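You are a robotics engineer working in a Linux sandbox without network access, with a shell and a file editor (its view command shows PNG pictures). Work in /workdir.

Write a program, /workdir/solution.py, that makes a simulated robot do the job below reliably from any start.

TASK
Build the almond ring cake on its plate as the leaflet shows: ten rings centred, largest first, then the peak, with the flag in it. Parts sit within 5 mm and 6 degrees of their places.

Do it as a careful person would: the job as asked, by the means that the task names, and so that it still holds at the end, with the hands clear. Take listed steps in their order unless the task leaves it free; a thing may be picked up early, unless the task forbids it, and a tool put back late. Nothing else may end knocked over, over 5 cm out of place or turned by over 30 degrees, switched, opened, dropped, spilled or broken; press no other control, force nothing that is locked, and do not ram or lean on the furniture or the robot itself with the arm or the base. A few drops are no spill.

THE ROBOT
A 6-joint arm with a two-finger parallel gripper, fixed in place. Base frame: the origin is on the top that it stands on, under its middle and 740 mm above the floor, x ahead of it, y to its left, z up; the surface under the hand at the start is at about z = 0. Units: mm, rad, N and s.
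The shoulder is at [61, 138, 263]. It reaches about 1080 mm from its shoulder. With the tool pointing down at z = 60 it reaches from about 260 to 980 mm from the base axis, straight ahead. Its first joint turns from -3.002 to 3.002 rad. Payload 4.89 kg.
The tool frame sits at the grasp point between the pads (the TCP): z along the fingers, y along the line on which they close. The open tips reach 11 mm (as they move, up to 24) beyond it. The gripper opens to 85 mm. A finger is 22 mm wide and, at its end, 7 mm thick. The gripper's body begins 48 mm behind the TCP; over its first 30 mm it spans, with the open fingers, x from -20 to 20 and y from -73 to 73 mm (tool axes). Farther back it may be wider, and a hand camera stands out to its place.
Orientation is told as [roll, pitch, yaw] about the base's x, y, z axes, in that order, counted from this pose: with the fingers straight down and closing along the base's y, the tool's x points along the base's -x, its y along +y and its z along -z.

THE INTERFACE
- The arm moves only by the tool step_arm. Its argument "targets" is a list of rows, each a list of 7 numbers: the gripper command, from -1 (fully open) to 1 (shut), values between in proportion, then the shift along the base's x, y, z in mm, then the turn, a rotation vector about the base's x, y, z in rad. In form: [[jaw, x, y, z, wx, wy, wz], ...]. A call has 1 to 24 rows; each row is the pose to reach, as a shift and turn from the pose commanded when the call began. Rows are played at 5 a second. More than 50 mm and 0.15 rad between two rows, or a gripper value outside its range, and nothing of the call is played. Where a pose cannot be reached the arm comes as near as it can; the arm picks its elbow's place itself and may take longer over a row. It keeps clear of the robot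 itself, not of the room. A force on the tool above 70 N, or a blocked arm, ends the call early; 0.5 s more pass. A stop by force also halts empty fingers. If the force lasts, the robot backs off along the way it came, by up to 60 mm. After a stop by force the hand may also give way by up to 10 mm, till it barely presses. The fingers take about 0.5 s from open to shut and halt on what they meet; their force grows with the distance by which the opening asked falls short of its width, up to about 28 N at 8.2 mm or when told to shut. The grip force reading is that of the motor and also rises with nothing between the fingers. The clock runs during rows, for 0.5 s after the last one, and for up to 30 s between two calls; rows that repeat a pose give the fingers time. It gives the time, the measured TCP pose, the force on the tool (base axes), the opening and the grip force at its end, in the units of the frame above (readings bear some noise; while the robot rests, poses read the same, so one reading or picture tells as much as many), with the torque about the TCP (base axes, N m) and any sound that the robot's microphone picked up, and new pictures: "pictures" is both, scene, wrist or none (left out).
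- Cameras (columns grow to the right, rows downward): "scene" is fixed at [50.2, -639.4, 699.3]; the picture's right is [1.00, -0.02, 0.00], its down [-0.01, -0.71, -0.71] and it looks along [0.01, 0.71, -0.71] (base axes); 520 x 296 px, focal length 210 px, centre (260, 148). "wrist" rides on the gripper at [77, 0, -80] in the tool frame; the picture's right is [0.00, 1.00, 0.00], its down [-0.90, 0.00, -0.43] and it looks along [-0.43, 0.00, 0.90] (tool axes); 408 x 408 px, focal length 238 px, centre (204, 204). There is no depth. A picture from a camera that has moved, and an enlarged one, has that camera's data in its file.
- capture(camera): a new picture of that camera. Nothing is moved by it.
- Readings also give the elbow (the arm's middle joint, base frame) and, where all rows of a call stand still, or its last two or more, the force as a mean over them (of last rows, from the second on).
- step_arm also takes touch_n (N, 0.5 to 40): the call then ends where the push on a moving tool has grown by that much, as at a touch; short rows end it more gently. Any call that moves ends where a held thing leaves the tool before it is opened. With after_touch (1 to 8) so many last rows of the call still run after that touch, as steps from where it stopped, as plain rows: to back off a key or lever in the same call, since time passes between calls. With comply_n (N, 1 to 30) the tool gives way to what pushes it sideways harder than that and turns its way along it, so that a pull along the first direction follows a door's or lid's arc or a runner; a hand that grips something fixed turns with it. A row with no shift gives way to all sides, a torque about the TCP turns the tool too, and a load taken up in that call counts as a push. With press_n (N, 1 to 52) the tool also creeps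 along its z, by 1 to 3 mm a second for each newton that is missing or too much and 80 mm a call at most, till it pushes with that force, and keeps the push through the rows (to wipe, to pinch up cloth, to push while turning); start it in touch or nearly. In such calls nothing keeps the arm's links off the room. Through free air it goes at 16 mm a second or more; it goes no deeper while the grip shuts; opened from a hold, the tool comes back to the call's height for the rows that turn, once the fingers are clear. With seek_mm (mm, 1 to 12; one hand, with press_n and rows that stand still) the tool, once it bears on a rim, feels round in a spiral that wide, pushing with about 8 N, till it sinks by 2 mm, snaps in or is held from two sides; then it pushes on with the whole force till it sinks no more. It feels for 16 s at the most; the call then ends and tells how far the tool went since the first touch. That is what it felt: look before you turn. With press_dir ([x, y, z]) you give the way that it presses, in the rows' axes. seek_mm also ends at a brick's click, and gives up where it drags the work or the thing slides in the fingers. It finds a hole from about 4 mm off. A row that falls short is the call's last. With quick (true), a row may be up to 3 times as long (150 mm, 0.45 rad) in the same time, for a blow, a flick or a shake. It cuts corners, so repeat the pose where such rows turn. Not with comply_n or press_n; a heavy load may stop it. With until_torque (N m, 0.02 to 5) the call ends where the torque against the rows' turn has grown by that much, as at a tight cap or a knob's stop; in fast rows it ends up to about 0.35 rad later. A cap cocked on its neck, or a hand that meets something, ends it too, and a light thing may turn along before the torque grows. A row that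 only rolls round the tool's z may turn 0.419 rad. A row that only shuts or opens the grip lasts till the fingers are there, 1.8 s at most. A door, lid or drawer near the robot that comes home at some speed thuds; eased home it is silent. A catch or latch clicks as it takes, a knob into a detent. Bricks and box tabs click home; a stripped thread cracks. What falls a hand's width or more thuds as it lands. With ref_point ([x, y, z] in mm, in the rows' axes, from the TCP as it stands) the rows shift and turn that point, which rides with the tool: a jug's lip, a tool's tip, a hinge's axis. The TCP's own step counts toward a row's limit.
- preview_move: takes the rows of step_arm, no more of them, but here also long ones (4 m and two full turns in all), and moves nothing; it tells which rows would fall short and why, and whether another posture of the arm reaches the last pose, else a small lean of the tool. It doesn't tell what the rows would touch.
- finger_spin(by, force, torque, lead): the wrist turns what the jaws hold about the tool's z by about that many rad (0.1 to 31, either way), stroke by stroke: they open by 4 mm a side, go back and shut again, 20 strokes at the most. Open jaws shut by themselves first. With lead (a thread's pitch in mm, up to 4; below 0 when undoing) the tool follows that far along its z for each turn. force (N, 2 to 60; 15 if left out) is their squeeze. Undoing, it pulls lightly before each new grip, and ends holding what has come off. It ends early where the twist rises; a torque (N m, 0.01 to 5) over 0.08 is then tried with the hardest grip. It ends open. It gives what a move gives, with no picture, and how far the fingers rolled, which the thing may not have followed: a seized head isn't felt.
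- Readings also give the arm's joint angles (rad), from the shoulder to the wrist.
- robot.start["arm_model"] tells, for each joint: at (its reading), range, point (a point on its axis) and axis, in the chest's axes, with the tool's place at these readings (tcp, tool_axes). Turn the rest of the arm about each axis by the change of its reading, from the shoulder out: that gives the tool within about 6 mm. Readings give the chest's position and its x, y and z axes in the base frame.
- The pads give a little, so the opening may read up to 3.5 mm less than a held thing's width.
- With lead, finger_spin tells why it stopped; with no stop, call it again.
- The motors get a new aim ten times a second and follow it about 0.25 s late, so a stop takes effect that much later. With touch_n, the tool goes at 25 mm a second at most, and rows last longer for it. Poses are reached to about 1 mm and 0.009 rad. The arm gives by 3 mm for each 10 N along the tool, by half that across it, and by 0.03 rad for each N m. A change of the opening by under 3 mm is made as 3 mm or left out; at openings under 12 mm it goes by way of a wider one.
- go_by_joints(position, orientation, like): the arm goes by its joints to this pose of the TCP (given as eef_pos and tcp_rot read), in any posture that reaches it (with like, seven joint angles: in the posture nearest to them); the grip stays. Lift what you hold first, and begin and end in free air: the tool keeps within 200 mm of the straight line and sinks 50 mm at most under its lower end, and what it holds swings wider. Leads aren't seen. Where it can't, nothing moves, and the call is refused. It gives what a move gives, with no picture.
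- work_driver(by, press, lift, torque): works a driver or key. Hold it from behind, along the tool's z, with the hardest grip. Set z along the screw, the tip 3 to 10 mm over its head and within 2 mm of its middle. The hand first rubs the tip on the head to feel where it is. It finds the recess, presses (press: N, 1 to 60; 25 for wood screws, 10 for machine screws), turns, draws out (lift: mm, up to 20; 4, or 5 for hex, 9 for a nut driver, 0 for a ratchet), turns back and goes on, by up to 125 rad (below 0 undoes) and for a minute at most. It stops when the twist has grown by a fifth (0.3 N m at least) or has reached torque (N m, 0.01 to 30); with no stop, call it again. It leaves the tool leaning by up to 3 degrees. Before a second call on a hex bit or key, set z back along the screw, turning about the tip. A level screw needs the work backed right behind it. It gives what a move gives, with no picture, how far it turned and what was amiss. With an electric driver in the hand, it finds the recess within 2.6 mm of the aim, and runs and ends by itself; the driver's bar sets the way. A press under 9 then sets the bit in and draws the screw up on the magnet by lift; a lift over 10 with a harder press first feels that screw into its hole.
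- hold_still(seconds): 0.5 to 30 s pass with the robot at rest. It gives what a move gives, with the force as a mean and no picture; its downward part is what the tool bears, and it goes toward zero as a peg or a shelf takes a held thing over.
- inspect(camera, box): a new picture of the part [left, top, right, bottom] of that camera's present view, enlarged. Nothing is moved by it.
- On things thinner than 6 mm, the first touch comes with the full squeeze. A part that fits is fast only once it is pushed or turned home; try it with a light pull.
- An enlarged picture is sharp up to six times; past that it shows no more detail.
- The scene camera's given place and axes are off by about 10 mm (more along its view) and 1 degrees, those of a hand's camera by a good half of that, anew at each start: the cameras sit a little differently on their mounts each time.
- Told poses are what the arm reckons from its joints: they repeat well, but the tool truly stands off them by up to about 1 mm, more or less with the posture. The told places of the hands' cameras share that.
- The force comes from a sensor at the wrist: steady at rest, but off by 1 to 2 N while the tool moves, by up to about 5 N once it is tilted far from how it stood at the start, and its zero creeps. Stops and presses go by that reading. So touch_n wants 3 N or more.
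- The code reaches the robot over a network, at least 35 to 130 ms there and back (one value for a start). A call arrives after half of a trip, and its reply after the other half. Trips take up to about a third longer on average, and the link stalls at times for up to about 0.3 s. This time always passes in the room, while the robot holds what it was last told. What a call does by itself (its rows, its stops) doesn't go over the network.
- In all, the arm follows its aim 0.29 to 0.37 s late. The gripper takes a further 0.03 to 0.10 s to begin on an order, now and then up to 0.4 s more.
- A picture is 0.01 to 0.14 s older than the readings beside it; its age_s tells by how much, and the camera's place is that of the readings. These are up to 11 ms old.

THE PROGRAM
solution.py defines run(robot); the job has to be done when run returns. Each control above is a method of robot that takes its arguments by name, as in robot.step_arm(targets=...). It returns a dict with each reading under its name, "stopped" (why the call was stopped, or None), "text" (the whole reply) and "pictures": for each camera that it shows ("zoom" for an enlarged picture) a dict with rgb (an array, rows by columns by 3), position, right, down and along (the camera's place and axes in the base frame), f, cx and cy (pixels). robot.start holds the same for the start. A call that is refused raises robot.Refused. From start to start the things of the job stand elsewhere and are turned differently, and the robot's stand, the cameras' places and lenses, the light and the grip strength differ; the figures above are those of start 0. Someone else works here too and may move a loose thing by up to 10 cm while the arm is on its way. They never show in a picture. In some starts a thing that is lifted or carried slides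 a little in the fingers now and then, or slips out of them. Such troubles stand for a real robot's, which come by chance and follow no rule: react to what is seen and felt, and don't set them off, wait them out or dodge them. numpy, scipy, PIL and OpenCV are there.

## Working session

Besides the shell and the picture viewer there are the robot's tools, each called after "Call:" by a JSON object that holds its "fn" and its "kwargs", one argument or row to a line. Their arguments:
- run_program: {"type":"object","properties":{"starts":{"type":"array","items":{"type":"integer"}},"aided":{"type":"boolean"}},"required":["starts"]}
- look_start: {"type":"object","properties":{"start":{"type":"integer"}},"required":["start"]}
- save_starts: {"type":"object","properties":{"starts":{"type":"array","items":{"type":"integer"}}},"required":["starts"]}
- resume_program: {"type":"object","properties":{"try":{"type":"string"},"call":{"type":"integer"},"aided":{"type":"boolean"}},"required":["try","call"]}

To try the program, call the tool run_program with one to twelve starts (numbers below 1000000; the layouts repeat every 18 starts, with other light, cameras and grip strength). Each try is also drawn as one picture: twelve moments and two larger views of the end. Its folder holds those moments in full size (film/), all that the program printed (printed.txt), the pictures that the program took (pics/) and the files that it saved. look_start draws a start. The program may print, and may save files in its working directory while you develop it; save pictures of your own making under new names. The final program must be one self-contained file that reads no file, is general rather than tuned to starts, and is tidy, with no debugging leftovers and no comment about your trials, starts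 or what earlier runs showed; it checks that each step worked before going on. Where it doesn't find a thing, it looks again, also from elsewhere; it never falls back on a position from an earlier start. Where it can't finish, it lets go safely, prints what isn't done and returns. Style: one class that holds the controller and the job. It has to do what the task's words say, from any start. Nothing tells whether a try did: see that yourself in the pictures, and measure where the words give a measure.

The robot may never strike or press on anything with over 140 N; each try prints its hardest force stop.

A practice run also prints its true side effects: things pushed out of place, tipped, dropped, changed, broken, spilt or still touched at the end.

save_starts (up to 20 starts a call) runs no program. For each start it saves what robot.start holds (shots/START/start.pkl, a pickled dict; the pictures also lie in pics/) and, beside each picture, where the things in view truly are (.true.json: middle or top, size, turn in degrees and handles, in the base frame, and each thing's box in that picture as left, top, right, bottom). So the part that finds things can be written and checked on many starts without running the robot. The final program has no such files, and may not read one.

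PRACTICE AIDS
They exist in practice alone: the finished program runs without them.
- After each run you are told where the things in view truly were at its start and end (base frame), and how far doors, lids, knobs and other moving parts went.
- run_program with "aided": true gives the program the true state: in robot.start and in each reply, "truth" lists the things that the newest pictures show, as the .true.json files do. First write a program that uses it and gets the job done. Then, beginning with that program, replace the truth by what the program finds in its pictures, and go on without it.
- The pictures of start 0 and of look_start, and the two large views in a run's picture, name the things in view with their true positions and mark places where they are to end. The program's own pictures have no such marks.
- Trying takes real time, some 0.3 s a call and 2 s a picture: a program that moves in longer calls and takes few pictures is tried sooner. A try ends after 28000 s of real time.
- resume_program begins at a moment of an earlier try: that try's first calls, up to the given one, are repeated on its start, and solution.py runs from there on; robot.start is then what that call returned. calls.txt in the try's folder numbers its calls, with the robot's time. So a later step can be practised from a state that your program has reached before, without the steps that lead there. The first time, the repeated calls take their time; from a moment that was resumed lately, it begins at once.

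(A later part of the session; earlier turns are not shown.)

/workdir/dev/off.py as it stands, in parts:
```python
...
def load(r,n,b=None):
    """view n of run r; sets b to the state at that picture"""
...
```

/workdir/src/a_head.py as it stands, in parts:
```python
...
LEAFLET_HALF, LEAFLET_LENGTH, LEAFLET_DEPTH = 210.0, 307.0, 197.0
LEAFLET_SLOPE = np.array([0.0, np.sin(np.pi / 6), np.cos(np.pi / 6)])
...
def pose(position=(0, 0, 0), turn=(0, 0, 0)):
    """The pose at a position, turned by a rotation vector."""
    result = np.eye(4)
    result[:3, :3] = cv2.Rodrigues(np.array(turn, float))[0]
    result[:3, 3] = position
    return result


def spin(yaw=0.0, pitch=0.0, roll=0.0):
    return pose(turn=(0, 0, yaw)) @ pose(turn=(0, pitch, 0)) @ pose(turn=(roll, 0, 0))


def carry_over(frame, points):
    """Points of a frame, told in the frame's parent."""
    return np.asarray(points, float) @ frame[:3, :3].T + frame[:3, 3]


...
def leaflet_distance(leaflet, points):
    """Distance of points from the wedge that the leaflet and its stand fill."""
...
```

Call:
{"fn": "run_program", "kwargs": {
  "starts": [0,1,10],
  "aided": true
}}

```text
start 0: the program ran to its end; ended at 1218 s after 691 calls; force stops 0; side effects: tower ring4 on the floor; picture: runs/009_start0/film.png
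truly, at the start (base frame, mm): footed cake plate middle [650.0, -73.0, 15.0], turned 145.0 degrees; almond ring middle [408.0, -377.0, 16.0], turned -41.0 degrees; almond ring middle [942.0, 152.0, 16.0], turned 44.0 degrees; almond ring middle [240.0, -252.0, 16.0], turned 47.0 degrees; almond ring middle [555.0, -284.0, 16.0], turned -117.0 degrees; almond ring middle [822.0, 17.0, 16.0], turned 44.0 degrees; almond ring middle [811.0, 315.0, 16.0], turned 44.0 degrees; almond ring middle [774.0, 172.0, 16.0], turned 44.0 degrees; almond ring middle [398.0, -192.0, 16.0], turned -77.0 degrees; almond ring middle [329.0, -86.0, 16.0], turned -51.0 degrees; almond ring middle [725.0, 81.0, 16.0], turned 44.0 degrees; almond peak middle [841.0, 221.0, 21.0], turned -151.0 degrees; cake flag middle [677.0, 128.0, 12.0], turned -127.0 degrees; ring cake leaflet middle [414.0, 235.0, 133.0], turned 37.0 degrees; right cooling board middle [816.0, 164.0, 14.0], turned 44.0 degrees
truly, at the end (base frame, mm): footed cake plate middle [650.0, -73.0, 15.0], turned 145.0 degrees; almond ring middle [649.0, -73.0, 38.0], turned -20.0 degrees; almond ring middle [648.0, -73.0, 54.0], turned -32.0 degrees; almond ring middle [650.0, -73.0, 70.0], turned 92.0 degrees; almond ring middle [646.0, -74.0, 86.0], turned -93.0 degrees; almond ring middle [648.0, -72.0, 102.0], turned 121.0 degrees; almond ring middle [774.0, 172.0, 16.0], turned 44.0 degrees; almond ring middle [398.0, -192.0, 16.0], turned -77.0 degrees; almond ring middle [329.0, -86.0, 16.0], turned -51.0 degrees; almond ring middle [725.0, 81.0, 16.0], turned 44.0 degrees; almond peak middle [841.0, 221.0, 21.0], turned -151.0 degrees; cake flag middle [677.0, 128.0, 12.0], turned -127.0 degrees; left cooling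 board middle [414.0, -237.0, 4.0], turned 45.0 degrees; right cooling board middle [816.0, 164.0, 14.0], turned 44.0 degrees; ring cake leaflet middle [418.0, 236.0, 133.0], turned 37.0 degrees
-20.3] room 47
[1109s p217 c627]   lower left -0.3 F [0.2, 0.4, 1.0] 
[1116s p217 c632]   squeeze w19.3 asked 17.0 19.3 5.6 calls 5
[1118s p218 c634]   hold same n1 share 0.98/44 [647.8 -72.6 133.7] t0.1 err[-0.2  0.4 -0.3] T0 | believed 0.5 err[-0.4  0.5  0.5] T0 F 5.8
[1120s p219 c636]   hold same n1 share 0.98/45 [649.2 -73.  131.2] t0.7 err[-0.8 -0.  -0.8] T1 | believed 0.4 err[-0.8  0.1 -0. ] T1 F 5.9
[1123s p219 c637]   lower left -0.1 F [0.1, -0.4, 0.6] 
[1137s p222 c645] look 90 mm ring n1 share 1.00/201 [648.  -73.3 102.4] t0.1 err[-1.  -0.3  0.4] T0 seat-off [ -1.   -0.4 -15.4]
[1137s p222 c645]   grip 90 mm ring cost 0.0 angles [-23.7  -0.1   0.   -5.9] room 48
[1144s p223 c648]   lower left -0.7 F [-0.4, 0.1, 0.8] 
[1145s p223 c649]   squeeze w19.3 asked 17.0 18.7 5.1 calls 1
[1147s p224 c651]   hold same n1 share 0.93/45 [647.9 -73.5 134. ] t0.7 err[-0.1 -0.5  0. ] T0 | believed 0.2 err[ 0.3 -0.1  1. ] T0 F 5.0
[1149s p225 c653]   hold same n1 share 0.93/46 [648.1 -73.2 130.7] t0.7 err[ 0.1 -0.2 -0.3] T0 | believed 0.3 err[ 0.4 -0.5  0.5] T0 F 4.7
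[1152s p225 c654]   lower left 0.3 F [-0.1, 0.4, 0.4] 
[1166s p228 c662] look 90 mm ring n1 share 1.00/201 [648.8 -73.  102.3] t0.1 err[-1.2 -0.   0.3] T0 seat-off [ -0.1  -0.2 -15.4]
[1166s p228 c662]   grip 90 mm ring cost 0.0 angles [-22.9  -0.1  -0.   37.5] room 47
[1174s p229 c665]   lower left -0.6 F [0.0, -0.3, 0.9] 
[1176s p229 c666]   squeeze w19.3 asked 17.0 18.7 4.9 calls 1
[1177s p230 c668]   hold same n1 share 0.95/42 [647.5 -72.9 133.1] t0.6 err[-0.5  0.1 -0.9] T0 | believed 0.3 err[ 0.6 -0.2 -0.2] T0 F 5.1
[1180s p231 c670]   hold same n1 share 0.93/46 [648.8 -72.6 131.7] t1.0 err[-0.2  0.4 -0.3] T0 | believed 0.1 err[0.5 0.1 0.3] T0 F 3.9
[1183s p231 c671]   lower left -0.6 F [-0.3, -0.1, 0.1] 
[1197s p234 c679] look 90 mm ring n1 share 1.00/202 [647.6 -73.4 102.7] t0.2 err[-1.4 -0.4  0.7] T0 seat-off [ -1.4  -0.5 -15. ]
[1197s p234 c679]   grip 90 mm ring cost 0.0 angles [-23.8  -0.2   0.1  -1.5] room 48
[1204s p235 c682]   lower left -0.3 F [-0.3, -0.4, 0.6] 
[1205s p235 c683]   squeeze w19.3 asked 17.0 18.7 5.8 calls 1
[1207s p236 c685]   hold same n1 share 0.98/45 [646.5 -73.3 133.3] t0.1 err[-0.5 -0.3 -0.7] T0 | believed 0.5 err[ 0.5 -0.7  0.1] T0 F 5.6
[1208s p237 c687]   hold same n1 share 0.98/45 [648.6 -73.4 131.5] t0.9 err[-0.4 -0.4 -0.5] T1 | believed 0.4 err[ 0.5 -0.6  0.1] T1 F 6.1
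[1212s p237 c688]   lower left 0.0 F [0.4, 0.0, 0.8] 
[1218s p237 c691] END level 5 cpu 37

start 1: the program ran to its end; ended at 1055 s after 567 calls; force stops 0; side effects: none; picture: runs/009_start1/film.png
truly, at the start (base frame, mm): footed cake plate middle [625.0, -34.0, 15.0], turned -135.0 degrees; almond ring middle [367.0, -422.0, 15.0], turned -46.0 degrees; almond ring middle [945.0, 103.0, 16.0], turned 62.0 degrees; almond ring middle [286.0, -230.0, 16.0], turned 45.0 degrees; almond ring middle [593.0, -239.0, 16.0], turned -52.0 degrees; almond ring middle [825.0, 19.0, 16.0], turned 45.0 degrees; almond ring middle [808.0, 316.0, 16.0], turned 45.0 degrees; almond ring middle [774.0, 174.0, 16.0], turned 45.0 degrees; almond ring middle [434.0, -167.0, 16.0], turned 12.0 degrees; almond ring middle [390.0, -53.0, 16.0], turned -100.0 degrees; almond ring middle [715.0, 108.0, 16.0], turned 164.0 degrees; almond peak middle [711.0, 251.0, 21.0], turned 45.0 degrees; cake flag middle [667.0, 145.0, 12.0], turned 116.0 degrees; ring cake leaflet middle [413.0, 227.0, 133.0], turned 51.0 degrees; right cooling board middle [817.0, 166.0, 14.0], turned 45.0 degrees
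truly, at the end (base frame, mm): footed cake plate middle [625.0, -34.0, 15.0], turned -135.0 degrees; almond ring middle [626.0, -33.0, 38.0], turned -4.0 degrees; almond ring middle [625.0, -33.0, 54.0], turned 26.0 degrees; almond ring middle [623.0, -43.0, 70.0], turned 81.0 degrees; almond ring middle [646.0, 58.0, 43.0], turned 75.0 degrees; almond ring middle [623.0, -37.0, 86.0], turned -2.0 degrees; almond ring middle [808.0, 316.0, 16.0], turned 45.0 degrees; almond ring middle [774.0, 174.0, 16.0], turned 45.0 degrees; almond ring middle [434.0, -167.0, 16.0], turned 12.0 degrees; almond ring middle [390.0, -53.0, 16.0], turned -100.0 degrees; almond ring middle [715.0, 109.0, 16.0], turned 164.0 degrees; almond peak middle [711.0, 251.0, 21.0], turned 45.0 degrees; cake flag middle [667.0, 145.0, 12.0], turned 116.0 degrees; left cooling board middle [414.0, -237.0, 4.0], turned 45.0 degrees; ring cake leaflet middle [429.0, 211.0, 133.0], turned 56.0 degrees; right cooling board middle [817.0, 167.0, 14.0], turned 45.0 degrees
 5.8 calls 1
[953s p201 c508]   hold SLID n1 share 0.93/54 [623.2 -34.4 115.9] t1.5 err[ 1.2  2.6 -0.1] T2 | believed 1.6 err[ 1.5  2.5 -0.3] T2 F 5.7
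[955s p202 c510]   hold same n1 share 0.91/55 [625.7 -32.7 115.3] t0.8 err[ 1.7  3.3 -0.7] T1 | believed 0.4 err[ 1.6  2.7 -0.1] T1 F 6.1
[958s p202 c511]   lower left -0.5 F [-0.6, 0.6, 0.6] 
[972s p205 c519] look 100 mm ring n1 share 0.82/251 [623.5 -35.   87.3] t1.2 err[0.5 1.  1.3] T0 seat-off [ -1.4  -2.2 -14.5]
[972s p205 c519]   grip 100 mm ring cost 0.0 angles [-21.2  -1.   -0.7   4.1] room 48
[980s p206 c522]   lower left -0.4 F [-0.5, 0.1, 1.2] 
[981s p206 c523]   squeeze w18.9 asked 16.6 18.4 5.3 calls 1
[983s p207 c525]   hold SLID n1 share 0.94/52 [623.4 -34.5 117.6] t0.7 err[ 1.4  3.5 -0.4] T0 | believed 0.7 err[ 1.4  3.1 -0.4] T0 F 5.1
[984s p208 c527]   hold same n1 share 0.94/51 [625.5 -32.4 116. ] t0.7 err[ 1.5  3.6 -1. ] T1 | believed 0.4 err[ 1.2  3.5 -0.5] T1 F 5.3
[988s p208 c528]   lower left 0.0 F [-0.7, 0.4, 0.2] 
[1002s p211 c536] look 100 mm ring n1 share 0.83/249 [624.1 -34.8  86.9] t1.0 err[0.1 1.2 0.9] T0 seat-off [ -0.9  -2.  -15. ]
[1002s p211 c536]   grip 100 mm ring cost 0.0 angles [-21.1  -0.5  -0.8   2.1] room 48
[1009s p212 c539]   lower left 0.4 F [-0.4, 0.2, 0.9] 
[1010s p212 c540]   squeeze w18.9 asked 16.6 18.4 5.9 calls 1
[1012s p213 c542]   hold same n1 share 0.90/52 [624.3 -34.3 117.5] t0.6 err[ 1.3  2.7 -0.5] T0 | believed 0.9 err[1.1 2.3 0.8] T0 F 5.5
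[1014s p214 c544]   hold same n1 share 0.90/52 [625.  -32.1 114.3] t0.7 err[ 2.   2.9 -0.7] T1 | believed 0.3 err[1.9 2.7 1.1] T1 F 4.9
[1017s p214 c545]   lower left -0.5 F [-1.2, 0.5, 0.3] 
[1032s p217 c553] look 100 mm ring n1 share 0.83/251 [623.8 -35.   87. ] t1.2 err[0.8 1.  1. ] T0 seat-off [ -1.1  -2.3 -14.9]
[1032s p217 c553]   grip 100 mm ring cost 0.0 angles [-21.1  -0.7  -1.    3.3] room 48
[1039s p218 c556]   lower left -0.3 F [-0.9, 0.4, 0.8] 
[1040s p218 c557]   squeeze w18.9 asked 16.6 18.4 6.8 calls 1
[1042s p219 c559]   hold same n1 share 0.88/51 [624.6 -35.3 117.8] t0.8 err[ 1.6  2.7 -0.2] T0 | believed 1.3 err[1.5 2.5 1.3] T0 F 6.1
[1044s p220 c561]   hold SLID n1 share 0.90/52 [624.8 -32.4 113.9] t0.5 err[ 1.8  3.6 -0.1] T1 | believed 0.5 err[ 2.3  3.3 -0.1] T1 F 6.3
[1046s p221 c563]   hold same n1 share 0.90/52 [625.2 -33.3 115.8] t0.7 err[ 2.2  2.7 -1.2] T1 | believed 0.5 err[ 1.7  2.8 -0.5] T1 F 6.9
[1049s p221 c564]   lower left 0.4 F [-0.4, -0.2, 0.2] 
[1055s p221 c567] END level 4 cpu 47

start 10: the program ran to its end; ended at 56 s after 29 calls; force stops 0; side effects: none; picture: runs/009_start10/film.png
truly, at the start (base frame, mm): footed cake plate middle [561.0, 34.0, 15.0], turned 47.0 degrees; almond ring middle [358.0, -427.0, 15.0], turned -25.0 degrees; almond ring middle [937.0, 187.0, 16.0], turned 135.0 degrees; almond ring middle [219.0, -261.0, 16.0], turned 176.0 degrees; almond ring middle [563.0, -318.0, 16.0], turned 25.0 degrees; almond ring middle [823.0, 45.0, 16.0], turned -107.0 degrees; almond ring middle [818.0, 296.0, 16.0], turned -156.0 degrees; almond ring middle [774.0, 173.0, 16.0], turned 45.0 degrees; almond ring middle [443.0, -242.0, 16.0], turned -61.0 degrees; almond ring middle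 [357.0, -129.0, 16.0], turned 142.0 degrees; almond ring middle [684.0, 120.0, 16.0], turned 29.0 degrees; almond peak middle [719.0, 228.0, 21.0], turned 100.0 degrees; cake flag middle [661.0, 187.0, 42.0], turned 45.0 degrees; ring cake leaflet middle [372.0, 160.0, 133.0], turned 42.0 degrees; right cooling board middle [817.0, 166.0, 14.0], turned 45.0 degrees
truly, at the end (base frame, mm): footed cake plate middle [561.0, 34.0, 15.0], turned 47.0 degrees; almond ring middle [358.0, -427.0, 15.0], turned -25.0 degrees; almond ring middle [937.0, 187.0, 16.0], turned 135.0 degrees; almond ring middle [219.0, -261.0, 16.0], turned 176.0 degrees; almond ring middle [564.0, -319.0, 16.0], turned 25.0 degrees; almond ring middle [823.0, 45.0, 16.0], turned -107.0 degrees; almond ring middle [818.0, 296.0, 16.0], turned -156.0 degrees; almond ring middle [774.0, 173.0, 16.0], turned 45.0 degrees; almond ring middle [443.0, -242.0, 16.0], turned -61.0 degrees; almond ring middle [358.0, -129.0, 16.0], turned 142.0 degrees; almond ring middle [684.0, 120.0, 16.0], turned 29.0 degrees; almond peak middle [719.0, 228.0, 21.0], turned 100.0 degrees; cake flag middle [661.0, 187.0, 42.0], turned 45.0 degrees; ring cake leaflet middle [384.0, 128.0, 133.0], turned 51.0 degrees
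Traceback (most recent call last):
  File "solution.py", line 1292, in run
    b.build()
    ~~~~~~~^^
  File "solution.py", line 1154, in build
    self.survey()
    ~~~~~~~~~~~^^
  File "solution.py", line 1226, in survey
    super().survey()
    ~~~~~~~~~~~~~~^^
  File "solution.py", line 859, in survey
    views += self.overview(swing)
             ~~~~~~~~~~~~~^^^^^^^
  File "solution.py", line 840, in overview
    return [self.look(self.arm.base * (1, 1, 0) + spin(heading + swing)[:3, 0] * distance, 560, yaw)
            ~~~~~~~~~^^^^^^^^^^^^^^^^^^^^^^^^^^^^^^^^^^^^^^^^^^^^^^^^^^^^^^^^^^^^^^^^^^^^^^^^^^^^^^^
  File "solution.py", line 575, in look
    self.travel(self.viewpoint(np.asarray(target, float), distance, yaw, lean, side))
    ~~~~~~~~~~~^^^^^^^^^^^^^^^^^^^^^^^^^^^^^^^^^^^^^^^^^^^^^^^^^^^^^^^^^^^^^^^^^^^^^^
  File "solution.py", line 488, in travel
    raise RuntimeError("there is no clear way for the arm")
RuntimeError: there is no clear way for the arm
[56s p14 c29] END level 0 cpu 6
```

```bash
cd /workdir; head -62 runs/009_start0/printed.txt | cut -c1-200; echo; head -52 runs/009_start1/printed.txt | cut -c1-200
```

```text
[67s p15 c31] survey 15s mount [-2.7  3.9  2. ] [ 0.1  0.9 -7.1] plate [649.  -72.9  14.8] t0.0 err[-1.   0.1 -0.2] T0 leaflet [420.1 233.3   0. ] missing []
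[82s p17 c35] look 140 mm ring n1 share 0.86/384 [ 407.1 -376.9   16.2] t0.4 err[-0.9  0.1  0.2] T0 seat-off 
[82s p17 c35]   grip 140 mm ring cost 0.0 angles [-69.9   0.2   0.4  -6.3] room 48
[88s p18 c38]   lower left -0.2 F [0.0, -0.1, 0.8] 
[89s p18 c39]   squeeze w18.2 asked 15.9 18.7 6.8 calls 1
[94s p19 c42]   hold same n1 share 0.88/67 [ 538.1 -212.2   47.2] t0.3 err[-0.9 -0.2 -0.8] T0 | believed 0.5 err[-0.7  0.2  0.9] T0 F 7.1
[96s p20 c44]   hold same n1 share 0.89/70 [648.8 -72.6  49.8] t0.7 err[-0.2 -0.6 -1.2] T1 | believed 0.2 err[ 0.1 -0.4  0.1] T1 F 6.5
[100s p20 c45]   lower left 2.5 F [0.5, -0.3, 0.7] stopped in row 12: the force on the tool
[114s p23 c53] look 140 mm ring n1 share 0.93/576 [648.2 -73.   38.6] t0.4 err[-0.8 -0.   0.6] T0 seat-off [-0.8 -0.1  0.8]
[124s p25 c57] look 130 mm ring n1 share 0.83/384 [940.6 151.9  16.6] t0.2 err[-1.4 -0.1  0.6] T0 seat-off 
[124s p25 c57]   grip 130 mm ring cost 0.0 angles [ 1.4 -0.1  0.1 85.1] room 21
[130s p26 c60]   lower left -0.3 F [0.3, -0.3, 0.7] 
[139s p26 c67]   squeeze w18.3 asked 15.4 17.6 5.0 calls 7
[144s p27 c70]   hold SLID n1 share 0.89/65 [784.9  34.1  45.5] t0.7 err[-1.1  0.1  0.5] T2 | believed 0.6 err[-0.2 -0.2  0.6] T2 F 4.7
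[148s p28 c72]   hold same n1 share 0.98/43 [649.3 -73.8  66.9] t1.0 err[-0.7  0.2 -0.1] T2 | believed 0.1 err[-0.5  0.2  0.8] T2 F 4.6
[151s p28 c73]   lower left 1.0 F [-0.1, -0.3, 0.4] stopped in row 12: the force on the tool
[165s p31 c81] look 130 mm ring n1 share 0.94/435 [647.7 -72.8  53.8] t0.3 err[-0.3  0.2 -0.2] T0 seat-off [-1.3  0.1  0. ]
[176s p33 c86] look 120 mm ring n5 share 0.81/384 [ 239.6 -251.9   16.8] t0.5 err[-0.4  0.1  0.8] T0 seat-off 
[176s p33 c86]   grip 120 mm ring cost 0.0 angles [-70.4   0.4   0.3   6.2] room 48
[182s p34 c89]   lower left -0.4 F [-0.3, -0.2, 0.6] 
[184s p34 c90]   squeeze w18.4 asked 16.1 17.6 4.8 calls 1
[189s p35 c93]   hold SLID n1 share 0.88/98 [ 495.9 -140.    46.3] t0.8 err[-1.1 -0.   0.3] T1 | believed 0.9 err[-0.7  0.5  0.3] T1 F 4.9
[193s p36 c95]   hold same n1 share 1.00/46 [648.5 -72.7  83.6] t0.6 err[-1.5  0.3 -0.4] T1 | believed 0.3 err[-1.1  0.3  0.2] T1 F 4.4
[196s p36 c96]   lower left 1.9 F [-0.1, 0.0, 0.1] stopped in row 12: the force on the tool
[210s p39 c104] look 120 mm ring n1 share 0.89/412 [648.9 -73.2  70.1] t0.5 err[-1.1 -0.2  0.1] T0 seat-off [-0.2 -0.3  0.3]
[219s p41 c108] look 110 mm ring n1 share 0.83/384 [ 554.2 -283.6   16.4] t0.6 err[-0.8  0.4  0.4] T0 seat-off 
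[219s p41 c108]   grip 110 mm ring cost 0.0 angles [-39.1   0.1   0.6  -3.1] room 30
[225s p42 c111]   lower left -0.0 F [-0.4, 0.1, 0.5] 
[226s p42 c112]   squeeze w18.6 asked 16.3 18.7 6.6 calls 1
[230s p43 c115]   hold same n1 share 0.92/110 [ 580.7 -220.1   47.5] t0.4 err[-0.3 -0.1 -0.5] T0 | believed 0.8 err[ 0.7 -0.7  0.2] T0 F 5.8
[233s p44 c117]   hold same n1 share 0.96/57 [648.2 -72.4  98.4] t0.5 err[-0.8 -0.4 -0.6] T1 | believed 0.1 err[ 0.4 -0.5  0.4] T1 F 5.9
[236s p44 c118]   lower left 2.9 F [-0.9, 0.5, 1.4] stopped in row 11: the force on the tool
[251s p47 c126] look 110 mm ring n1 share 0.93/342 [647.8 -73.3  86.3] t0.2 err[-1.2 -0.3  0.3] T0 seat-off [-1.2 -0.4  0.5]
[258s p49 c130] look 100 mm ring n10 share 0.80/384 [820.6  17.   17.3] t0.7 err[-1.4 -0.   1.3] T0 seat-off 
[258s p49 c130]   grip 100 mm ring cost 0.0 angles [-6.1 -0.2  0.7 14. ] room 38
[264s p50 c133]   lower left -0.2 F [-0.4, 0.2, 1.0] 
[266s p50 c134]   squeeze w18.9 asked 16.6 18.7 6.5 calls 1
[269s p51 c137]   hold same n1 share 0.94/113 [787.6  -0.6  47.1] t0.6 err[-0.4  0.4  0.1] T0 | believed 0.6 err[-0.4  0.3  1.4] T0 F 6.3
[272s p52 c139]   hold SLID n1 share 0.98/53 [649.3 -73.  114.9] t0.8 err[-0.7  0.  -0.1] T1 | believed 0.8 err[-0.5  0.   0.2] T1 F 6.3
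[274s p53 c141]   hold same n1 share 1.00/52 [649.5 -72.7 115. ] t0.3 err[-0.5  0.3 -1. ] T0 | believed 0.3 err[-0.4  0.4 -0.4] T0 F 6.1
[277s p53 c142]   lower left 1.9 F [0.0, 0.0, 1.8] stopped in row 12: the force on the tool
[291s p56 c150] look 100 mm ring n1 share 0.94/287 [648.4 -72.5 102.5] t0.2 err[-0.6  0.5  0.5] T0 seat-off [-0.6  0.4  0.7]
[298s p58 c154] look 90 mm ring n9 share 0.79/384 [809.9 314.2  17.3] t1.0 err[-1.1 -0.8  1.3] T0 seat-off 
[298s p58 c154]   grip 90 mm ring cost 0.0 angles [15.5 -0.6  0.8  1.7] room 48
[303s p59 c157]   lower left -0.2 F [0.2, -0.3, 1.6] 
[305s p59 c158]   squeeze w19.3 asked 17.0 18.7 5.4 calls 1
[310s p60 c161]   hold same n1 share 0.83/102 [706.7  67.8  48.9] t0.8 err[-0.3 -0.2 -0.1] T0 | believed 0.8 err[-0.1 -0.4  1.6] T0 F 4.9
[313s p61 c163]   hold SLID n1 share 0.96/48 [649.1 -73.1 129.1] t0.3 err[-0.9 -0.1  0.1] T1 | believed 0.3 err[-0.6 -0.2  0. ] T1 F 5.4
[315s p62 c165]   hold same n1 share 0.96/47 [649.2 -73.2 131.4] t0.6 err[ 0.2 -0.2 -0.6] T0 | believed 0.4 err[ 0.2 -0.2 -0.3] T0 F 4.9
[320s p62 c167]   lower left -2.6 F [-0.3, 0.4, 0.1] 
[333s p65 c175] look 90 mm ring n1 share 0.98/233 [651.6 -70.8 102.8] t0.2 err[-1.4  0.2  0.8] T0 seat-off [  2.6   2.1 -15. ]
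[333s p65 c175]   grip 90 mm ring cost 0.0 angles [-17.3  -0.2   0.  -42.7] room 48
[341s p66 c178]   lower left -0.6 F [-0.4, -0.1, 0.9] 
[342s p66 c179]   squeeze w19.3 asked 17.0 19.3 4.2 calls 1
[344s p67 c181]   hold same n1 share 0.93/45 [651.  -71.2 134.2] t0.4 err[-1.  -0.2  0.2] T0 | believed 0.3 err[-0.5  0.   1.2] T0 F 4.6
[347s p68 c183]   hold same n1 share 0.94/47 [648.3 -72.2 130.2] t0.4 err[-0.7 -0.2  0.2] T1 | believed 0.3 err[-0.3 -0.3  1.3] T1 F 4.5
[350s p68 c184]   lower left 0.2 F [0.4, 0.7, 0.3] 
[364s p71 c192] look 90 mm ring n1 share 1.00/201 [648.8 -72.1 102.5] t0.4 err[-1.2 -0.1  0.5] T0 seat-off [ -0.2   0.8 -15.3]
[364s p71 c192]   grip 90 mm ring cost 0.0 angles [-16.7   0.3   0.3  -1. ] room 48
[371s p72 c195]   lower left -0.0 F [0.3, 0.3, 0.7] 
[372s p72 c196]   squeeze w19.3 asked 17.0 18.7 6.5 calls 1
[374s p73 c198]   hold same n1 share 0.94/48 [648.3 -72.4 133.5] t0.3 err[-0.7 -0.4 -0.5] T0 | believed 0.4 err[ 0.5 -0.5  0.7] T0 F 5.6

[68s p15 c31] survey 15s mount [  1.7  -3.5 -14.8] [-12.4  -4.4   5. ] plate [625.  -32.9  14.9] t0.0 err[-0.   1.1 -0.1] T0 leaflet [424.7 200.7   0. ] missing []
[82s p17 c35] look 140 mm ring n1 share 0.81/384 [ 366.2 -421.9   16.6] t6.5 err[-0.8  0.1  1.6] T6 seat-off 
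[82s p17 c35]   grip 140 mm ring cost 0.0 angles [-65.3   1.9   6.2   2.5] room 27
[88s p18 c38]   lower left 0.1 F [0.3, 0.7, 0.7] 
[89s p18 c39]   squeeze w18.2 asked 15.9 18.4 6.7 calls 1
[94s p19 c42]   hold SLID n1 share 0.92/92 [ 526.4 -180.9   46.5] t6.9 err[-0.6  1.1  0.5] T7 | believed 6.8 err[-0.1  0.7  0.6] T7 F 6.9
[98s p20 c44]   hold same n1 share 0.91/98 [624.6 -32.5  50.8] t0.2 err[-0.4  0.5 -0.2] T0 | believed 0.2 err[-0.4  0.3  0.8] T0 F 6.4
[101s p20 c45]   lower left 2.9 F [-0.4, 0.1, 0.6] stopped in row 12: the force on the tool
[116s p23 c53] look 140 mm ring n1 share 0.90/576 [625.4 -32.5  38.6] t0.3 err[-0.6  0.5  0.6] T0 seat-off [0.5 0.4 0.8]
[123s p25 c57] look 130 mm ring n1 share 0.84/384 [945.1 103.3  17.3] t0.3 err[0.1 0.3 1.3] T0 seat-off 
[123s p25 c57]   grip 130 mm ring cost 0.0 angles [ 1.2 -0.2  0.2 26.3] room 41
[128s p26 c60]   lower left -0.1 F [-0.7, 0.2, 0.4] 
[132s p26 c63]   squeeze w18.3 asked 17.3 18.9 4.9 calls 3
[137s p27 c66]   hold SLID n1 share 0.91/85 [784.1  35.1  47.4] t0.5 err[0.1 0.1 0.4] T1 | believed 0.5 err[-0.3 -0.4  0.6] T1 F 4.4
[140s p28 c68]   hold SLID n19 share 0.90/62 [625.4 -33.1  61.9] t1.7 err[ 0.4 -0.1 -1.1] T3 | believed 1.6 err[ 0.5 -0.1 -1.2] T3 F 5.7
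[142s p29 c70]   hold same n1 share 0.88/58 [625.  -32.5  68.4] t1.4 err[-0.   0.5 -0.6] T3 | believed 0.3 err[ 0.6  0.2 -1.2] T3 F 5.4
[144s p29 c71]   LOST 130 mm ring [633.9, 22.8, 83.3] stopped in row 7: the held thing left the tool; the commanded pose is now the measured one None 17.3
Trying again: the 130 mm ring slipped out of the fingers.
[170s p35 c84] look 130 mm ring n1 share 0.95/437 [624.8 -32.3  54.2] t0.2 err[-0.2  0.7  0.2] T0 seat-off [-0.2  0.7  0.4]
[182s p37 c89] look 120 mm ring n1 share 0.82/384 [ 286.4 -229.    16.8] t0.9 err[-0.6  1.   0.8] T0 seat-off 
[182s p37 c89]   grip 120 mm ring cost 0.0 angles [-61.    0.1   0.9  -1.9] room 33
Trying again: the 120 mm ring has moved.
[200s p42 c100] look 120 mm ring n12 share 0.56/108 [624.2 -42.8  24.9] t13.9 err[297.2 240.2   8.9] T0 seat-off 
[200s p42 c100]   close look FAILED 120 mm ring
[200s p42 c100]   close look FAILED 120 mm ring
[214s p46 c108] look 120 mm ring n9 share 0.29/296 [820.8 308.2  12.5] t16.2 err[493.8 591.2  -3.5] T0 seat-off 
[214s p46 c108]   close look FAILED 120 mm ring
[261s p55 c128] look 120 mm ring n1 share 0.81/384 [ 326.9 -282.3   16.8] t0.6 err[-0.1  0.7  0.8] T0 seat-off 
[261s p55 c128]   grip 120 mm ring cost 0.0 angles [-59.2  -0.5   0.3   2.6] room 34
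[268s p56 c131]   lower left 0.1 F [-0.5, 0.1, 0.3] 
[273s p56 c134]   squeeze w18.4 asked 17.7 18.9 4.3 calls 3
[277s p57 c137]   hold SLID n1 share 0.91/85 [ 496.4 -140.    46.3] t1.0 err[-0.6  1.   0.3] T2 | believed 0.9 err[-0.1  0.7  0.6] T2 F 3.9
[281s p58 c139]   hold same n1 share 1.00/59 [624.3 -32.6  83.2] t0.5 err[0.3 0.4 0.2] T1 | believed 0.2 err[0.2 0.2 0.9] T1 F 4.2
[284s p58 c140]   lower left 1.8 F [0.2, 0.4, 0.7] stopped in row 12: the force on the tool
[299s p61 c148] look 120 mm ring n1 share 0.89/390 [625.6 -32.3  70.1] t0.3 err[-0.4  0.7  0.1] T0 seat-off [0.6 0.7 0.3]
[308s p63 c152] look 110 mm ring n1 share 0.82/384 [ 593.3 -239.    17.2] t0.7 err[0.3 1.  1.2] T0 seat-off 
[308s p63 c152]   grip 110 mm ring cost 0.0 angles [-33.1   0.1   0.7   2.3] room 45
[313s p64 c155]   lower left -0.2 F [0.1, -0.2, 0.8] 
[315s p64 c156]   squeeze w18.6 asked 16.3 17.9 5.0 calls 1
[318s p65 c159]   hold SLID n1 share 0.91/112 [ 600.5 -193.4   47.8] t1.0 err[-0.5 -0.4 -0.2] T0 | believed 1.0 err[-0.2 -0.6 -0.1] T0 F 5.0
[322s p66 c161]   hold same n1 share 0.98/56 [625.1 -32.8  98.8] t0.3 err[ 0.1  0.2 -1.2] T1 | believed 0.2 err[-0.2  0.2 -0.6] T1 F 5.1
[325s p66 c162]   lower left 2.1 F [-0.5, -0.1, 1.3] stopped in row 12: the force on the tool
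[339s p69 c170] look 110 mm ring n1 share 0.97/307 [624.9 -31.6  86.5] t0.2 err[-0.1  1.4  0.5] T0 seat-off [-0.1  1.4  0.7]
[346s p71 c174] look 100 mm ring n12 share 0.80/384 [825.1  19.9  17.8] t1.0 err[0.1 0.9 1.8] T0 seat-off 
[346s p71 c174]   grip 100 mm ring cost 0.0 angles [-5.9 -0.4  1.   4.6] room 48
[352s p72 c177]   lower left -0.6 F [0.2, 0.4, 0.8] 
[359s p72 c182]   squeeze w18.9 asked 16.2 17.9 6.5 calls 5
[363s p73 c185]   hold SLID n1 share 0.85/111 [778.4   7.3  46.1] t2.2 err[ 1.4  0.3 -1.9] T0 | believed 2.3 err[ 1.3 -0.  -1.7] T0 F 5.9
[366s p74 c187]   hold same n1 share 0.96/52 [624.9 -33.1 115.3] t0.2 err[ 1.9 -0.1 -2.7] T2 | believed 0.2 err[ 1.5 -0.2 -1.8] T2 F 5.9
[370s p74 c188]   lower left 1.1 F [-0.4, 0.4, -0.4] stopped in row 12: the force on the tool
[384s p77 c196] look 100 mm ring n1 share 0.94/214 [625.1 -31.2  87.3] t0.4 err[0.1 1.8 1.3] T0 seat-off [  0.2   1.6 -14.5]
[384s p77 c196]   grip 100 mm ring cost 0.0 angles [-12.5  -0.2  -0.4   3.8] room 48
```

```bash
cd /workdir && python - <<'E'
import pickle,glob
for r in ('009_start10','009_start1','009_start0','007_start0'):
    last=None
    for f in sorted(glob.glob(f'runs/{r}/v*.pkl'))[:60]:
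        s=pickle.load(open(f,'rb'))
        t=[(x['centre'][:2],x['yaw']) for x in s['truth'] if 'leaflet' in x['name']]
        if t and t!=last: print(r,f[-8:],s['reading']['clock'],s['reading']['eef_pos'],s['reading']['tcp_rot'],s['reading']['elbow'],t); last=t
E
cat runs/009_start10/calls.txt | cut -c1-150 | head -12
```

```text
009_start10 v005.pkl 19.8 [461.9, 287.7, 467.9] [0.0, 0.18, 1.897] [55.9, 5.9, 687.9] [([384.0, 128.0], 51.0)]
009_start1 v005.pkl 19.6 [462.3, 288.0, 467.0] [0.002, 0.189, 1.902] [57.2, 6.9, 688.1] [([429.0, 211.0], 56.0)]
009_start0 v005.pkl 19.1 [462.0, 287.8, 467.6] [0.0, 0.188, 1.901] [57.0, 6.0, 687.8] [([415.0, 235.0], 37.0)]
009_start0 v012.pkl 55.8 [691.3, -76.2, 146.2] [-0.3, -0.12, -0.923] [295.0, -44.9, 614.1] [([418.0, 236.0], 37.0)]
007_start0 v005.pkl 19.2 [462.2, 287.6, 467.8] [0.002, 0.183, 1.904] [57.0, 6.0, 687.8] [([415.0, 235.0], 37.0)]
007_start0 v012.pkl 57.5 [691.8, -76.1, 146.0] [-0.298, -0.122, -0.928] [296.0, -44.9, 614.1] [([418.0, 236.0], 37.0)]
1 1.9 s step_arm
2 6.6 s step_arm
3 6.7 s capture
4 9.6 s step_arm
5 9.7 s capture
6 12.8 s step_arm
7 12.9 s capture
8 15.6 s step_arm
9 15.7 s capture
10 19.8 s step_arm
11 19.9 s capture
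12 24.2 s step_arm
```

View /workdir/runs/009_start10/film.png

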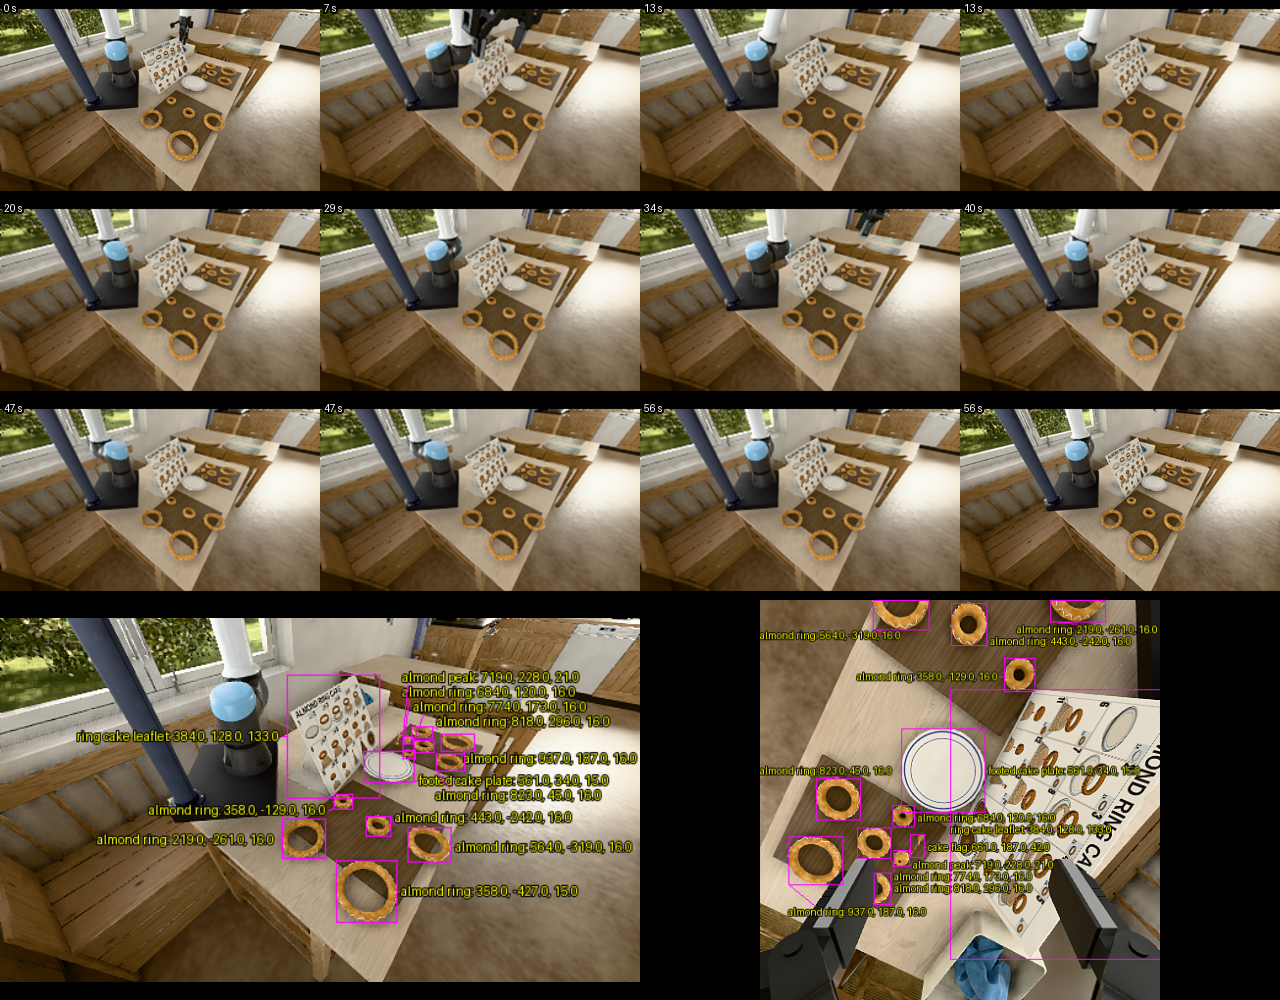

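```bash
cd /workdir && cat > dev/lay.py <<'E'
import json,glob
def layout(s):
    T={}
    for f in glob.glob(f'/workdir/shots/{s}/pics/*.true.json'):
        for t in json.load(open(f))['things']:
            T[(t['name'].split()[-1],int(t.get('size',[0])[0]))]=t
    return T
E
python - <<'E'
exec(open('dev/off.py').read()); exec(open('dev/lay.py').read())
for s in range(18):
    T=layout(s); l=T[('leaflet',420)]
    Lf=pose((*l['centre'][:2],0))@spin(np.radians(l['yaw']))@pose((0,-100,0))
    corner=carry_over(Lf,LEAFLET_LENGTH*LEAFLET_SLOPE+(-210,0,0))-(60,0,0)
    sw=np.arange(0,-120,-0.5); th=np.radians(sw+90)
    d=leaflet_distance(Lf,np.stack([60+158*np.cos(th),158*np.sin(th),263+0*th],1))-60
    lim=sw[np.argmax(d<0)] if (d<0).any() else None
    out=[]
    for k in (139,119,109,69,59):
        c=np.array(T[('ring',k)]['centre'][:2])-(60,0); r=np.hypot(*c); h=np.arctan2(c[1],c[0])
        def best(sh): 
            a=np.linspace(0,6.3,100); p=c+sh*np.stack([np.cos(a),np.sin(a)],1)
            return np.degrees((np.arctan2(p[:,1],p[:,0])-np.arcsin(np.minimum(134/np.hypot(*p.T),1))).max())
        o=(k/2-9 if k>75 else 0)
        out.append(f"{k}: {best(o):.0f}/{best(np.hypot(o,242*np.sin(.55))):.0f}/{best(np.hypot(o,242*np.sin(.9))):.0f}")
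    print(s,l['centre'][:2],l['yaw'],f'corner d={np.hypot(*corner[:2]):.0f} dir={np.degrees(np.arctan2(corner[1],corner[0])):.0f} limit={lim} deepest={d.min():.0f} |',' '.join(out))
E
python - <<'E'
import cv2
a=cv2.imread('/workdir/shots/13/pics/000_scene.png')[20:200,170:400]; b=cv2.imread('/workdir/shots/10/pics/000_scene.png')[20:200,170:400]
import numpy as np
cv2.imwrite('/workdir/dev/m.png',cv2.resize(np.hstack([a,b]),None,fx=3.3,fy=3.3,interpolation=cv2.INTER_CUBIC))
E
```

```text
0 [414.0, 235.0] 37.0 corner d=216 dir=44 limit=-41.0 deepest=-2 | 139: -56/-47/-40 119: -70/-54/-43 109: -39/-30/-24 69: -50/-31/-21 59: -46/-19/-6
1 [413.0, 227.0] 51.0 corner d=204 dir=29 limit=-49.0 deepest=-14 | 139: -62/-53/-47 119: -61/-45/-34 109: -33/-24/-18 69: -43/-25/-16 59: -33/-10/0
2 [410.0, 208.0] 42.0 corner d=191 dir=34 limit=-39.0 deepest=-27 | 139: -57/-49/-42 119: -51/-36/-26 109: -31/-22/-16 69: -38/-21/-13 59: -31/-11/-1
3 [385.0, 199.0] 50.0 corner d=166 dir=26 limit=-42.5 deepest=-52 | 139: -60/-51/-44 119: -82/-65/-54 109: -39/-30/-24 69: -48/-29/-20 59: -39/-14/-3
4 [361.0, 177.0] 50.0 corner d=135 dir=22 limit=-41.0 deepest=-60 | 139: -53/-44/-37 119: -77/-61/-50 109: -34/-25/-19 69: -37/-20/-11 59: -50/-25/-13
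5 [387.0, 208.0] 41.0 corner d=173 dir=40 limit=-30.0 deepest=-45 | 139: -61/-52/-46 119: -76/-60/-48 109: -35/-26/-20 69: -38/-21/-12 59: -49/-25/-13
6 [376.0, 169.0] 45.0 corner d=142 dir=24 limit=-41.5 deepest=-60 | 139: -63/-54/-48 119: -70/-54/-43 109: -44/-35/-29 69: -43/-27/-19 59: -42/-20/-10
7 [360.0, 174.0] 44.0 corner d=130 dir=31 limit=-34.5 deepest=-60 | 139: -53/-44/-38 119: -75/-59/-49 109: -33/-24/-19 69: -41/-24/-16 59: -41/-16/-4
8 [421.0, 236.0] 44.0 corner d=215 dir=37 limit=-48.0 deepest=-3 | 139: -60/-51/-45 119: -78/-62/-51 109: -37/-28/-22 69: -43/-26/-17 59: -29/-9/1
9 [411.0, 218.0] 53.0 corner d=200 dir=24 limit=-51.5 deepest=-19 | 139: -60/-52/-46 119: -57/-42/-31 109: -35/-27/-21 69: -42/-26/-18 59: -39/-17/-6
10 [372.0, 160.0] 42.0 corner d=134 dir=26 limit=-39.0 deepest=-60 | 139: -63/-54/-48 119: -75/-58/-47 109: -41/-32/-26 69: -49/-33/-25 59: -48/-25/-14
11 [373.0, 191.0] 48.0 corner d=150 dir=28 limit=-38.5 deepest=-60 | 139: -55/-46/-39 119: -51/-36/-25 109: -32/-24/-19 69: -39/-21/-12 59: -21/-1/9
12 [406.0, 218.0] 49.0 corner d=193 dir=29 limit=-44.5 deepest=-26 | 139: -55/-46/-39 119: -81/-63/-51 109: -38/-28/-22 69: -46/-28/-19 59: -44/-18/-6
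13 [337.0, 158.0] 51.0 corner d=107 dir=15 limit=-39.5 deepest=-60 | 139: -61/-51/-44 119: -61/-45/-34 109: -33/-24/-17 69: -52/-36/-28 59: -42/-19/-8
14 [375.0, 168.0] 46.0 corner d=141 dir=22 limit=-42.5 deepest=-60 | 139: -58/-50/-44 119: -74/-58/-48 109: -37/-28/-22 69: -36/-19/-10 59: -42/-17/-4
15 [365.0, 167.0] 42.0 corner d=131 dir=30 limit=-35.5 deepest=-60 | 139: -53/-45/-39 119: -80/-64/-53 109: -37/-28/-21 69: -49/-30/-20 59: -44/-19/-7
16 [401.0, 195.0] 47.0 corner d=177 dir=26 limit=-44.0 deepest=-41 | 139: -56/-47/-40 119: -79/-61/-49 109: -39/-29/-23 69: -48/-30/-21 59: -41/-20/-9
17 [377.0, 195.0] 41.0 corner d=157 dir=38 limit=-29.5 deepest=-60 | 139: -62/-54/-47 119: -73/-57/-46 109: -44/-34/-28 69: -44/-25/-16 59: -30/-7/4
```

View /workdir/dev/m.png

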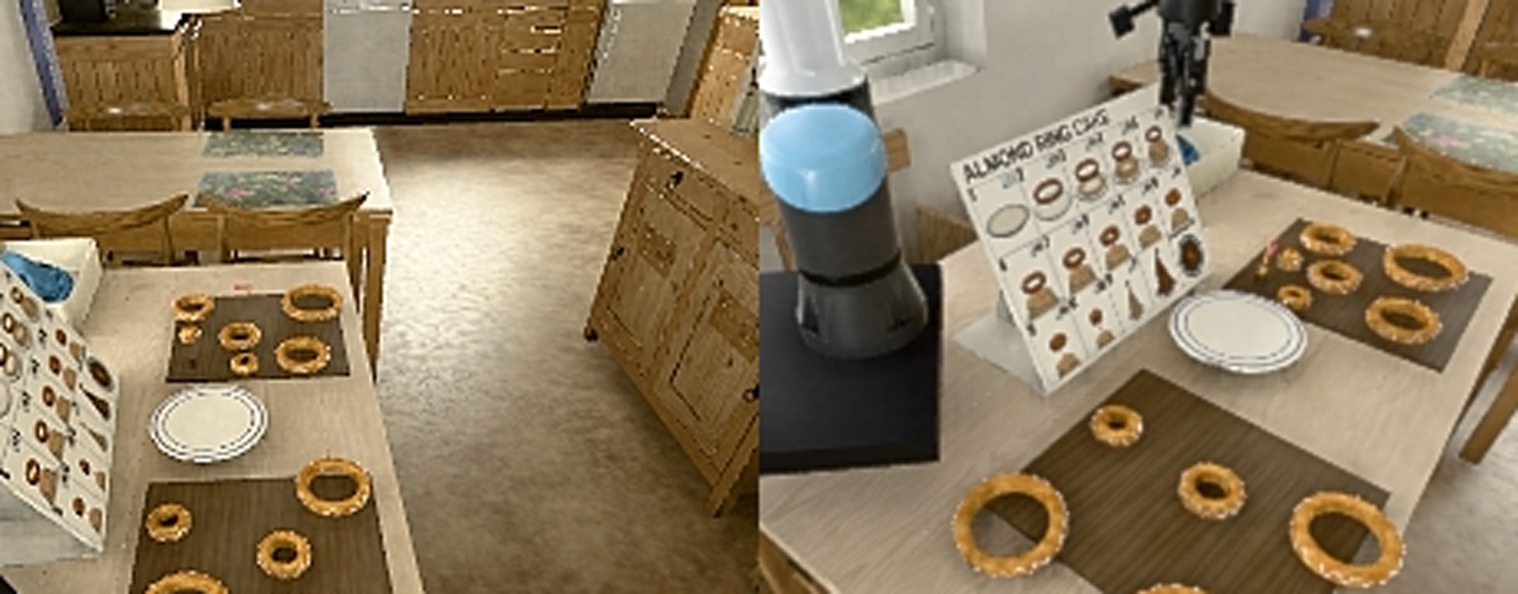

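```bash
cd /workdir && python - <<'E'
import pickle,glob
for r,rng,sz in (('009_start0',range(53,64),(99,109)),('009_start1',range(66,78),(109,119))):
    for n in rng:
        s=pickle.load(open(f'runs/{r}/v{n:03d}.pkl','rb'))
        t=[(x['size'][0],x['centre'],x['tilt']) for x in s['truth'] if x.get('size',[0])[0] in sz]
        print(r,n,s['reading']['clock'],s['reading']['eef_pos'],s['reading']['tcp_rot'],s['held'],s['reading'].get('sound'),t)
E
sed -n 148,168p runs/009_start0/calls.txt; ls runs/009_start0/film | head -20
```

```text
009_start0 53 274.3 [653.9, -32.3, 136.0] [0.005, -0.017, -0.092] 100 mm ring None [(109.0, [649.0, -73.0, 86.0], 0), (99.0, [650.0, -73.0, 116.0], 0)]
009_start0 54 284.2 [695.9, -158.9, 211.5] [0.598, 0.178, -0.121] None None [(109.0, [649.0, -73.0, 86.0], 0), (99.0, [649.0, -73.0, 102.0], 0)]
009_start0 55 287.8 [709.1, -80.1, 236.2] [0.002, 0.18, -0.127] None None [(109.0, [649.0, -73.0, 86.0], 0), (99.0, [649.0, -73.0, 102.0], 0)]
009_start0 56 291.2 [715.4, 0.2, 212.0] [-0.595, 0.185, -0.122] None None [(109.0, [649.0, -73.0, 86.0], 0), (99.0, [649.0, -73.0, 102.0], 0)]
009_start0 57 294.7 [867.2, 252.5, 125.5] [0.493, 0.178, -0.004] None None [(109.0, [649.0, -73.0, 86.0], 0), (99.0, [649.0, -73.0, 102.0], 0)]
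009_start0 58 297.8 [848.9, 332.6, 150.2] [0.0, 0.028, 0.396] None None [(109.0, [649.0, -73.0, 86.0], 0), (99.0, [649.0, -73.0, 102.0], 0)]
009_start0 59 300.0 [799.3, 347.6, 76.4] [0.019, -0.007, 0.307] None None [(109.0, [649.0, -73.0, 86.0], 0), (99.0, [649.0, -73.0, 102.0], 0)]
009_start0 60 309.5 [696.7, 101.3, 69.0] [0.009, -0.01, 0.298] 90 mm ring None [(109.0, [649.0, -73.0, 86.0], 0), (99.0, [649.0, -73.0, 102.0], 0)]
009_start0 61 313.1 [649.6, -37.8, 149.1] [0.002, 0.002, 0.005] 90 mm ring None [(109.0, [649.0, -73.0, 86.0], 0), (99.0, [649.0, -73.0, 102.0], 0)]
009_start0 62 315.0 [649.5, -37.8, 151.8] [0.002, -0.007, -0.003] 90 mm ring None [(109.0, [649.0, -73.0, 86.0], 0), (99.0, [649.0, -73.0, 102.0], 0)]
009_start0 63 326.4 [696.8, -155.9, 217.0] [0.602, 0.178, -0.119] None None [(109.0, [649.0, -74.0, 86.0], 0), (99.0, [623.0, -83.0, -732.0], 180)]
009_start1 66 321.8 [636.9, 10.8, 119.7] [0.012, 0.021, -0.27] 110 mm ring None [(119.0, [626.0, -33.0, 70.0], 0), (109.0, [625.0, -33.0, 100.0], 1)]
009_start1 67 332.3 [677.5, -120.6, 202.4] [0.601, 0.182, -0.061] None None [(119.0, [626.0, -33.0, 70.0], 0), (109.0, [625.0, -33.0, 86.0], 0)]
009_start1 68 335.9 [686.6, -35.4, 229.2] [0.002, 0.181, -0.054] None None [(119.0, [626.0, -33.0, 70.0], 0), (109.0, [625.0, -33.0, 86.0], 0)]
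009_start1 69 339.4 [686.3, 47.5, 201.9] [-0.598, 0.18, -0.058] None None [(119.0, [626.0, -33.0, 70.0], 0), (109.0, [625.0, -33.0, 86.0], 0)]
009_start1 70 343.6 [853.2, -66.0, 134.9] [0.494, 0.178, -0.373] None None [(119.0, [626.0, -33.0, 70.0], 0), (109.0, [625.0, -33.0, 86.0], 0)]
009_start1 71 346.5 [885.4, 20.2, 151.8] [0.004, 0.178, 0.019] None None [(119.0, [626.0, -33.0, 70.0], 0), (109.0, [625.0, -33.0, 86.0], 0)]
009_start1 72 348.9 [825.3, 60.3, 77.3] [0.012, -0.005, -0.021] None None [(119.0, [626.0, -33.0, 70.0], 0), (109.0, [625.0, -33.0, 86.0], 0)]
009_start1 73 362.7 [777.9, 46.8, 68.3] [0.022, -0.01, -0.023] 100 mm ring None [(119.0, [626.0, -33.0, 70.0], 0), (109.0, [625.0, -33.0, 86.0], 0)]
009_start1 74 366.4 [631.0, 6.5, 137.6] [0.005, 0.028, -0.176] 100 mm ring None [(119.0, [626.0, -33.0, 70.0], 0), (109.0, [625.0, -33.0, 86.0], 0)]
009_start1 75 376.7 [677.3, -116.2, 211.2] [0.601, 0.176, -0.061] None None [(119.0, [626.0, -33.0, 70.0], 0), (109.0, [645.0, 56.0, 48.0], 52)]
009_start1 76 380.4 [686.8, -36.8, 235.6] [0.0, 0.183, -0.059] None None [(119.0, [626.0, -33.0, 70.0], 0), (109.0, [645.0, 56.0, 48.0], 52)]
009_start1 77 383.8 [687.3, 43.7, 211.2] [-0.598, 0.181, -0.06] None None [(119.0, [626.0, -33.0, 70.0], 0), (109.0, [645.0, 56.0, 48.0], 52)]
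148 287.9 s capture
149 291.2 s step_arm
150 291.4 s capture
151 294.7 s step_arm
152 294.8 s capture
153 297.8 s step_arm
154 297.9 s capture
155 300.0 s step_arm
156 300.1 s capture
157 303.3 s step_arm
158 304.6 s step_arm
159 306.4 s step_arm
160 309.5 s step_arm
161 309.6 s capture
162 313.1 s step_arm
163 313.2 s capture
164 315.0 s step_arm
165 315.1 s capture
166 318.2 s step_arm
167 319.9 s step_arm
168 321.2 s step_arm
00_0s.png
01_48s.png
02_96s.png
03_144s.png
04_203s.png
05_288s.png
06_400s.png
07_553s.png
08_760s.png
09_893s.png
10_1047s.png
11_1218s.png
```

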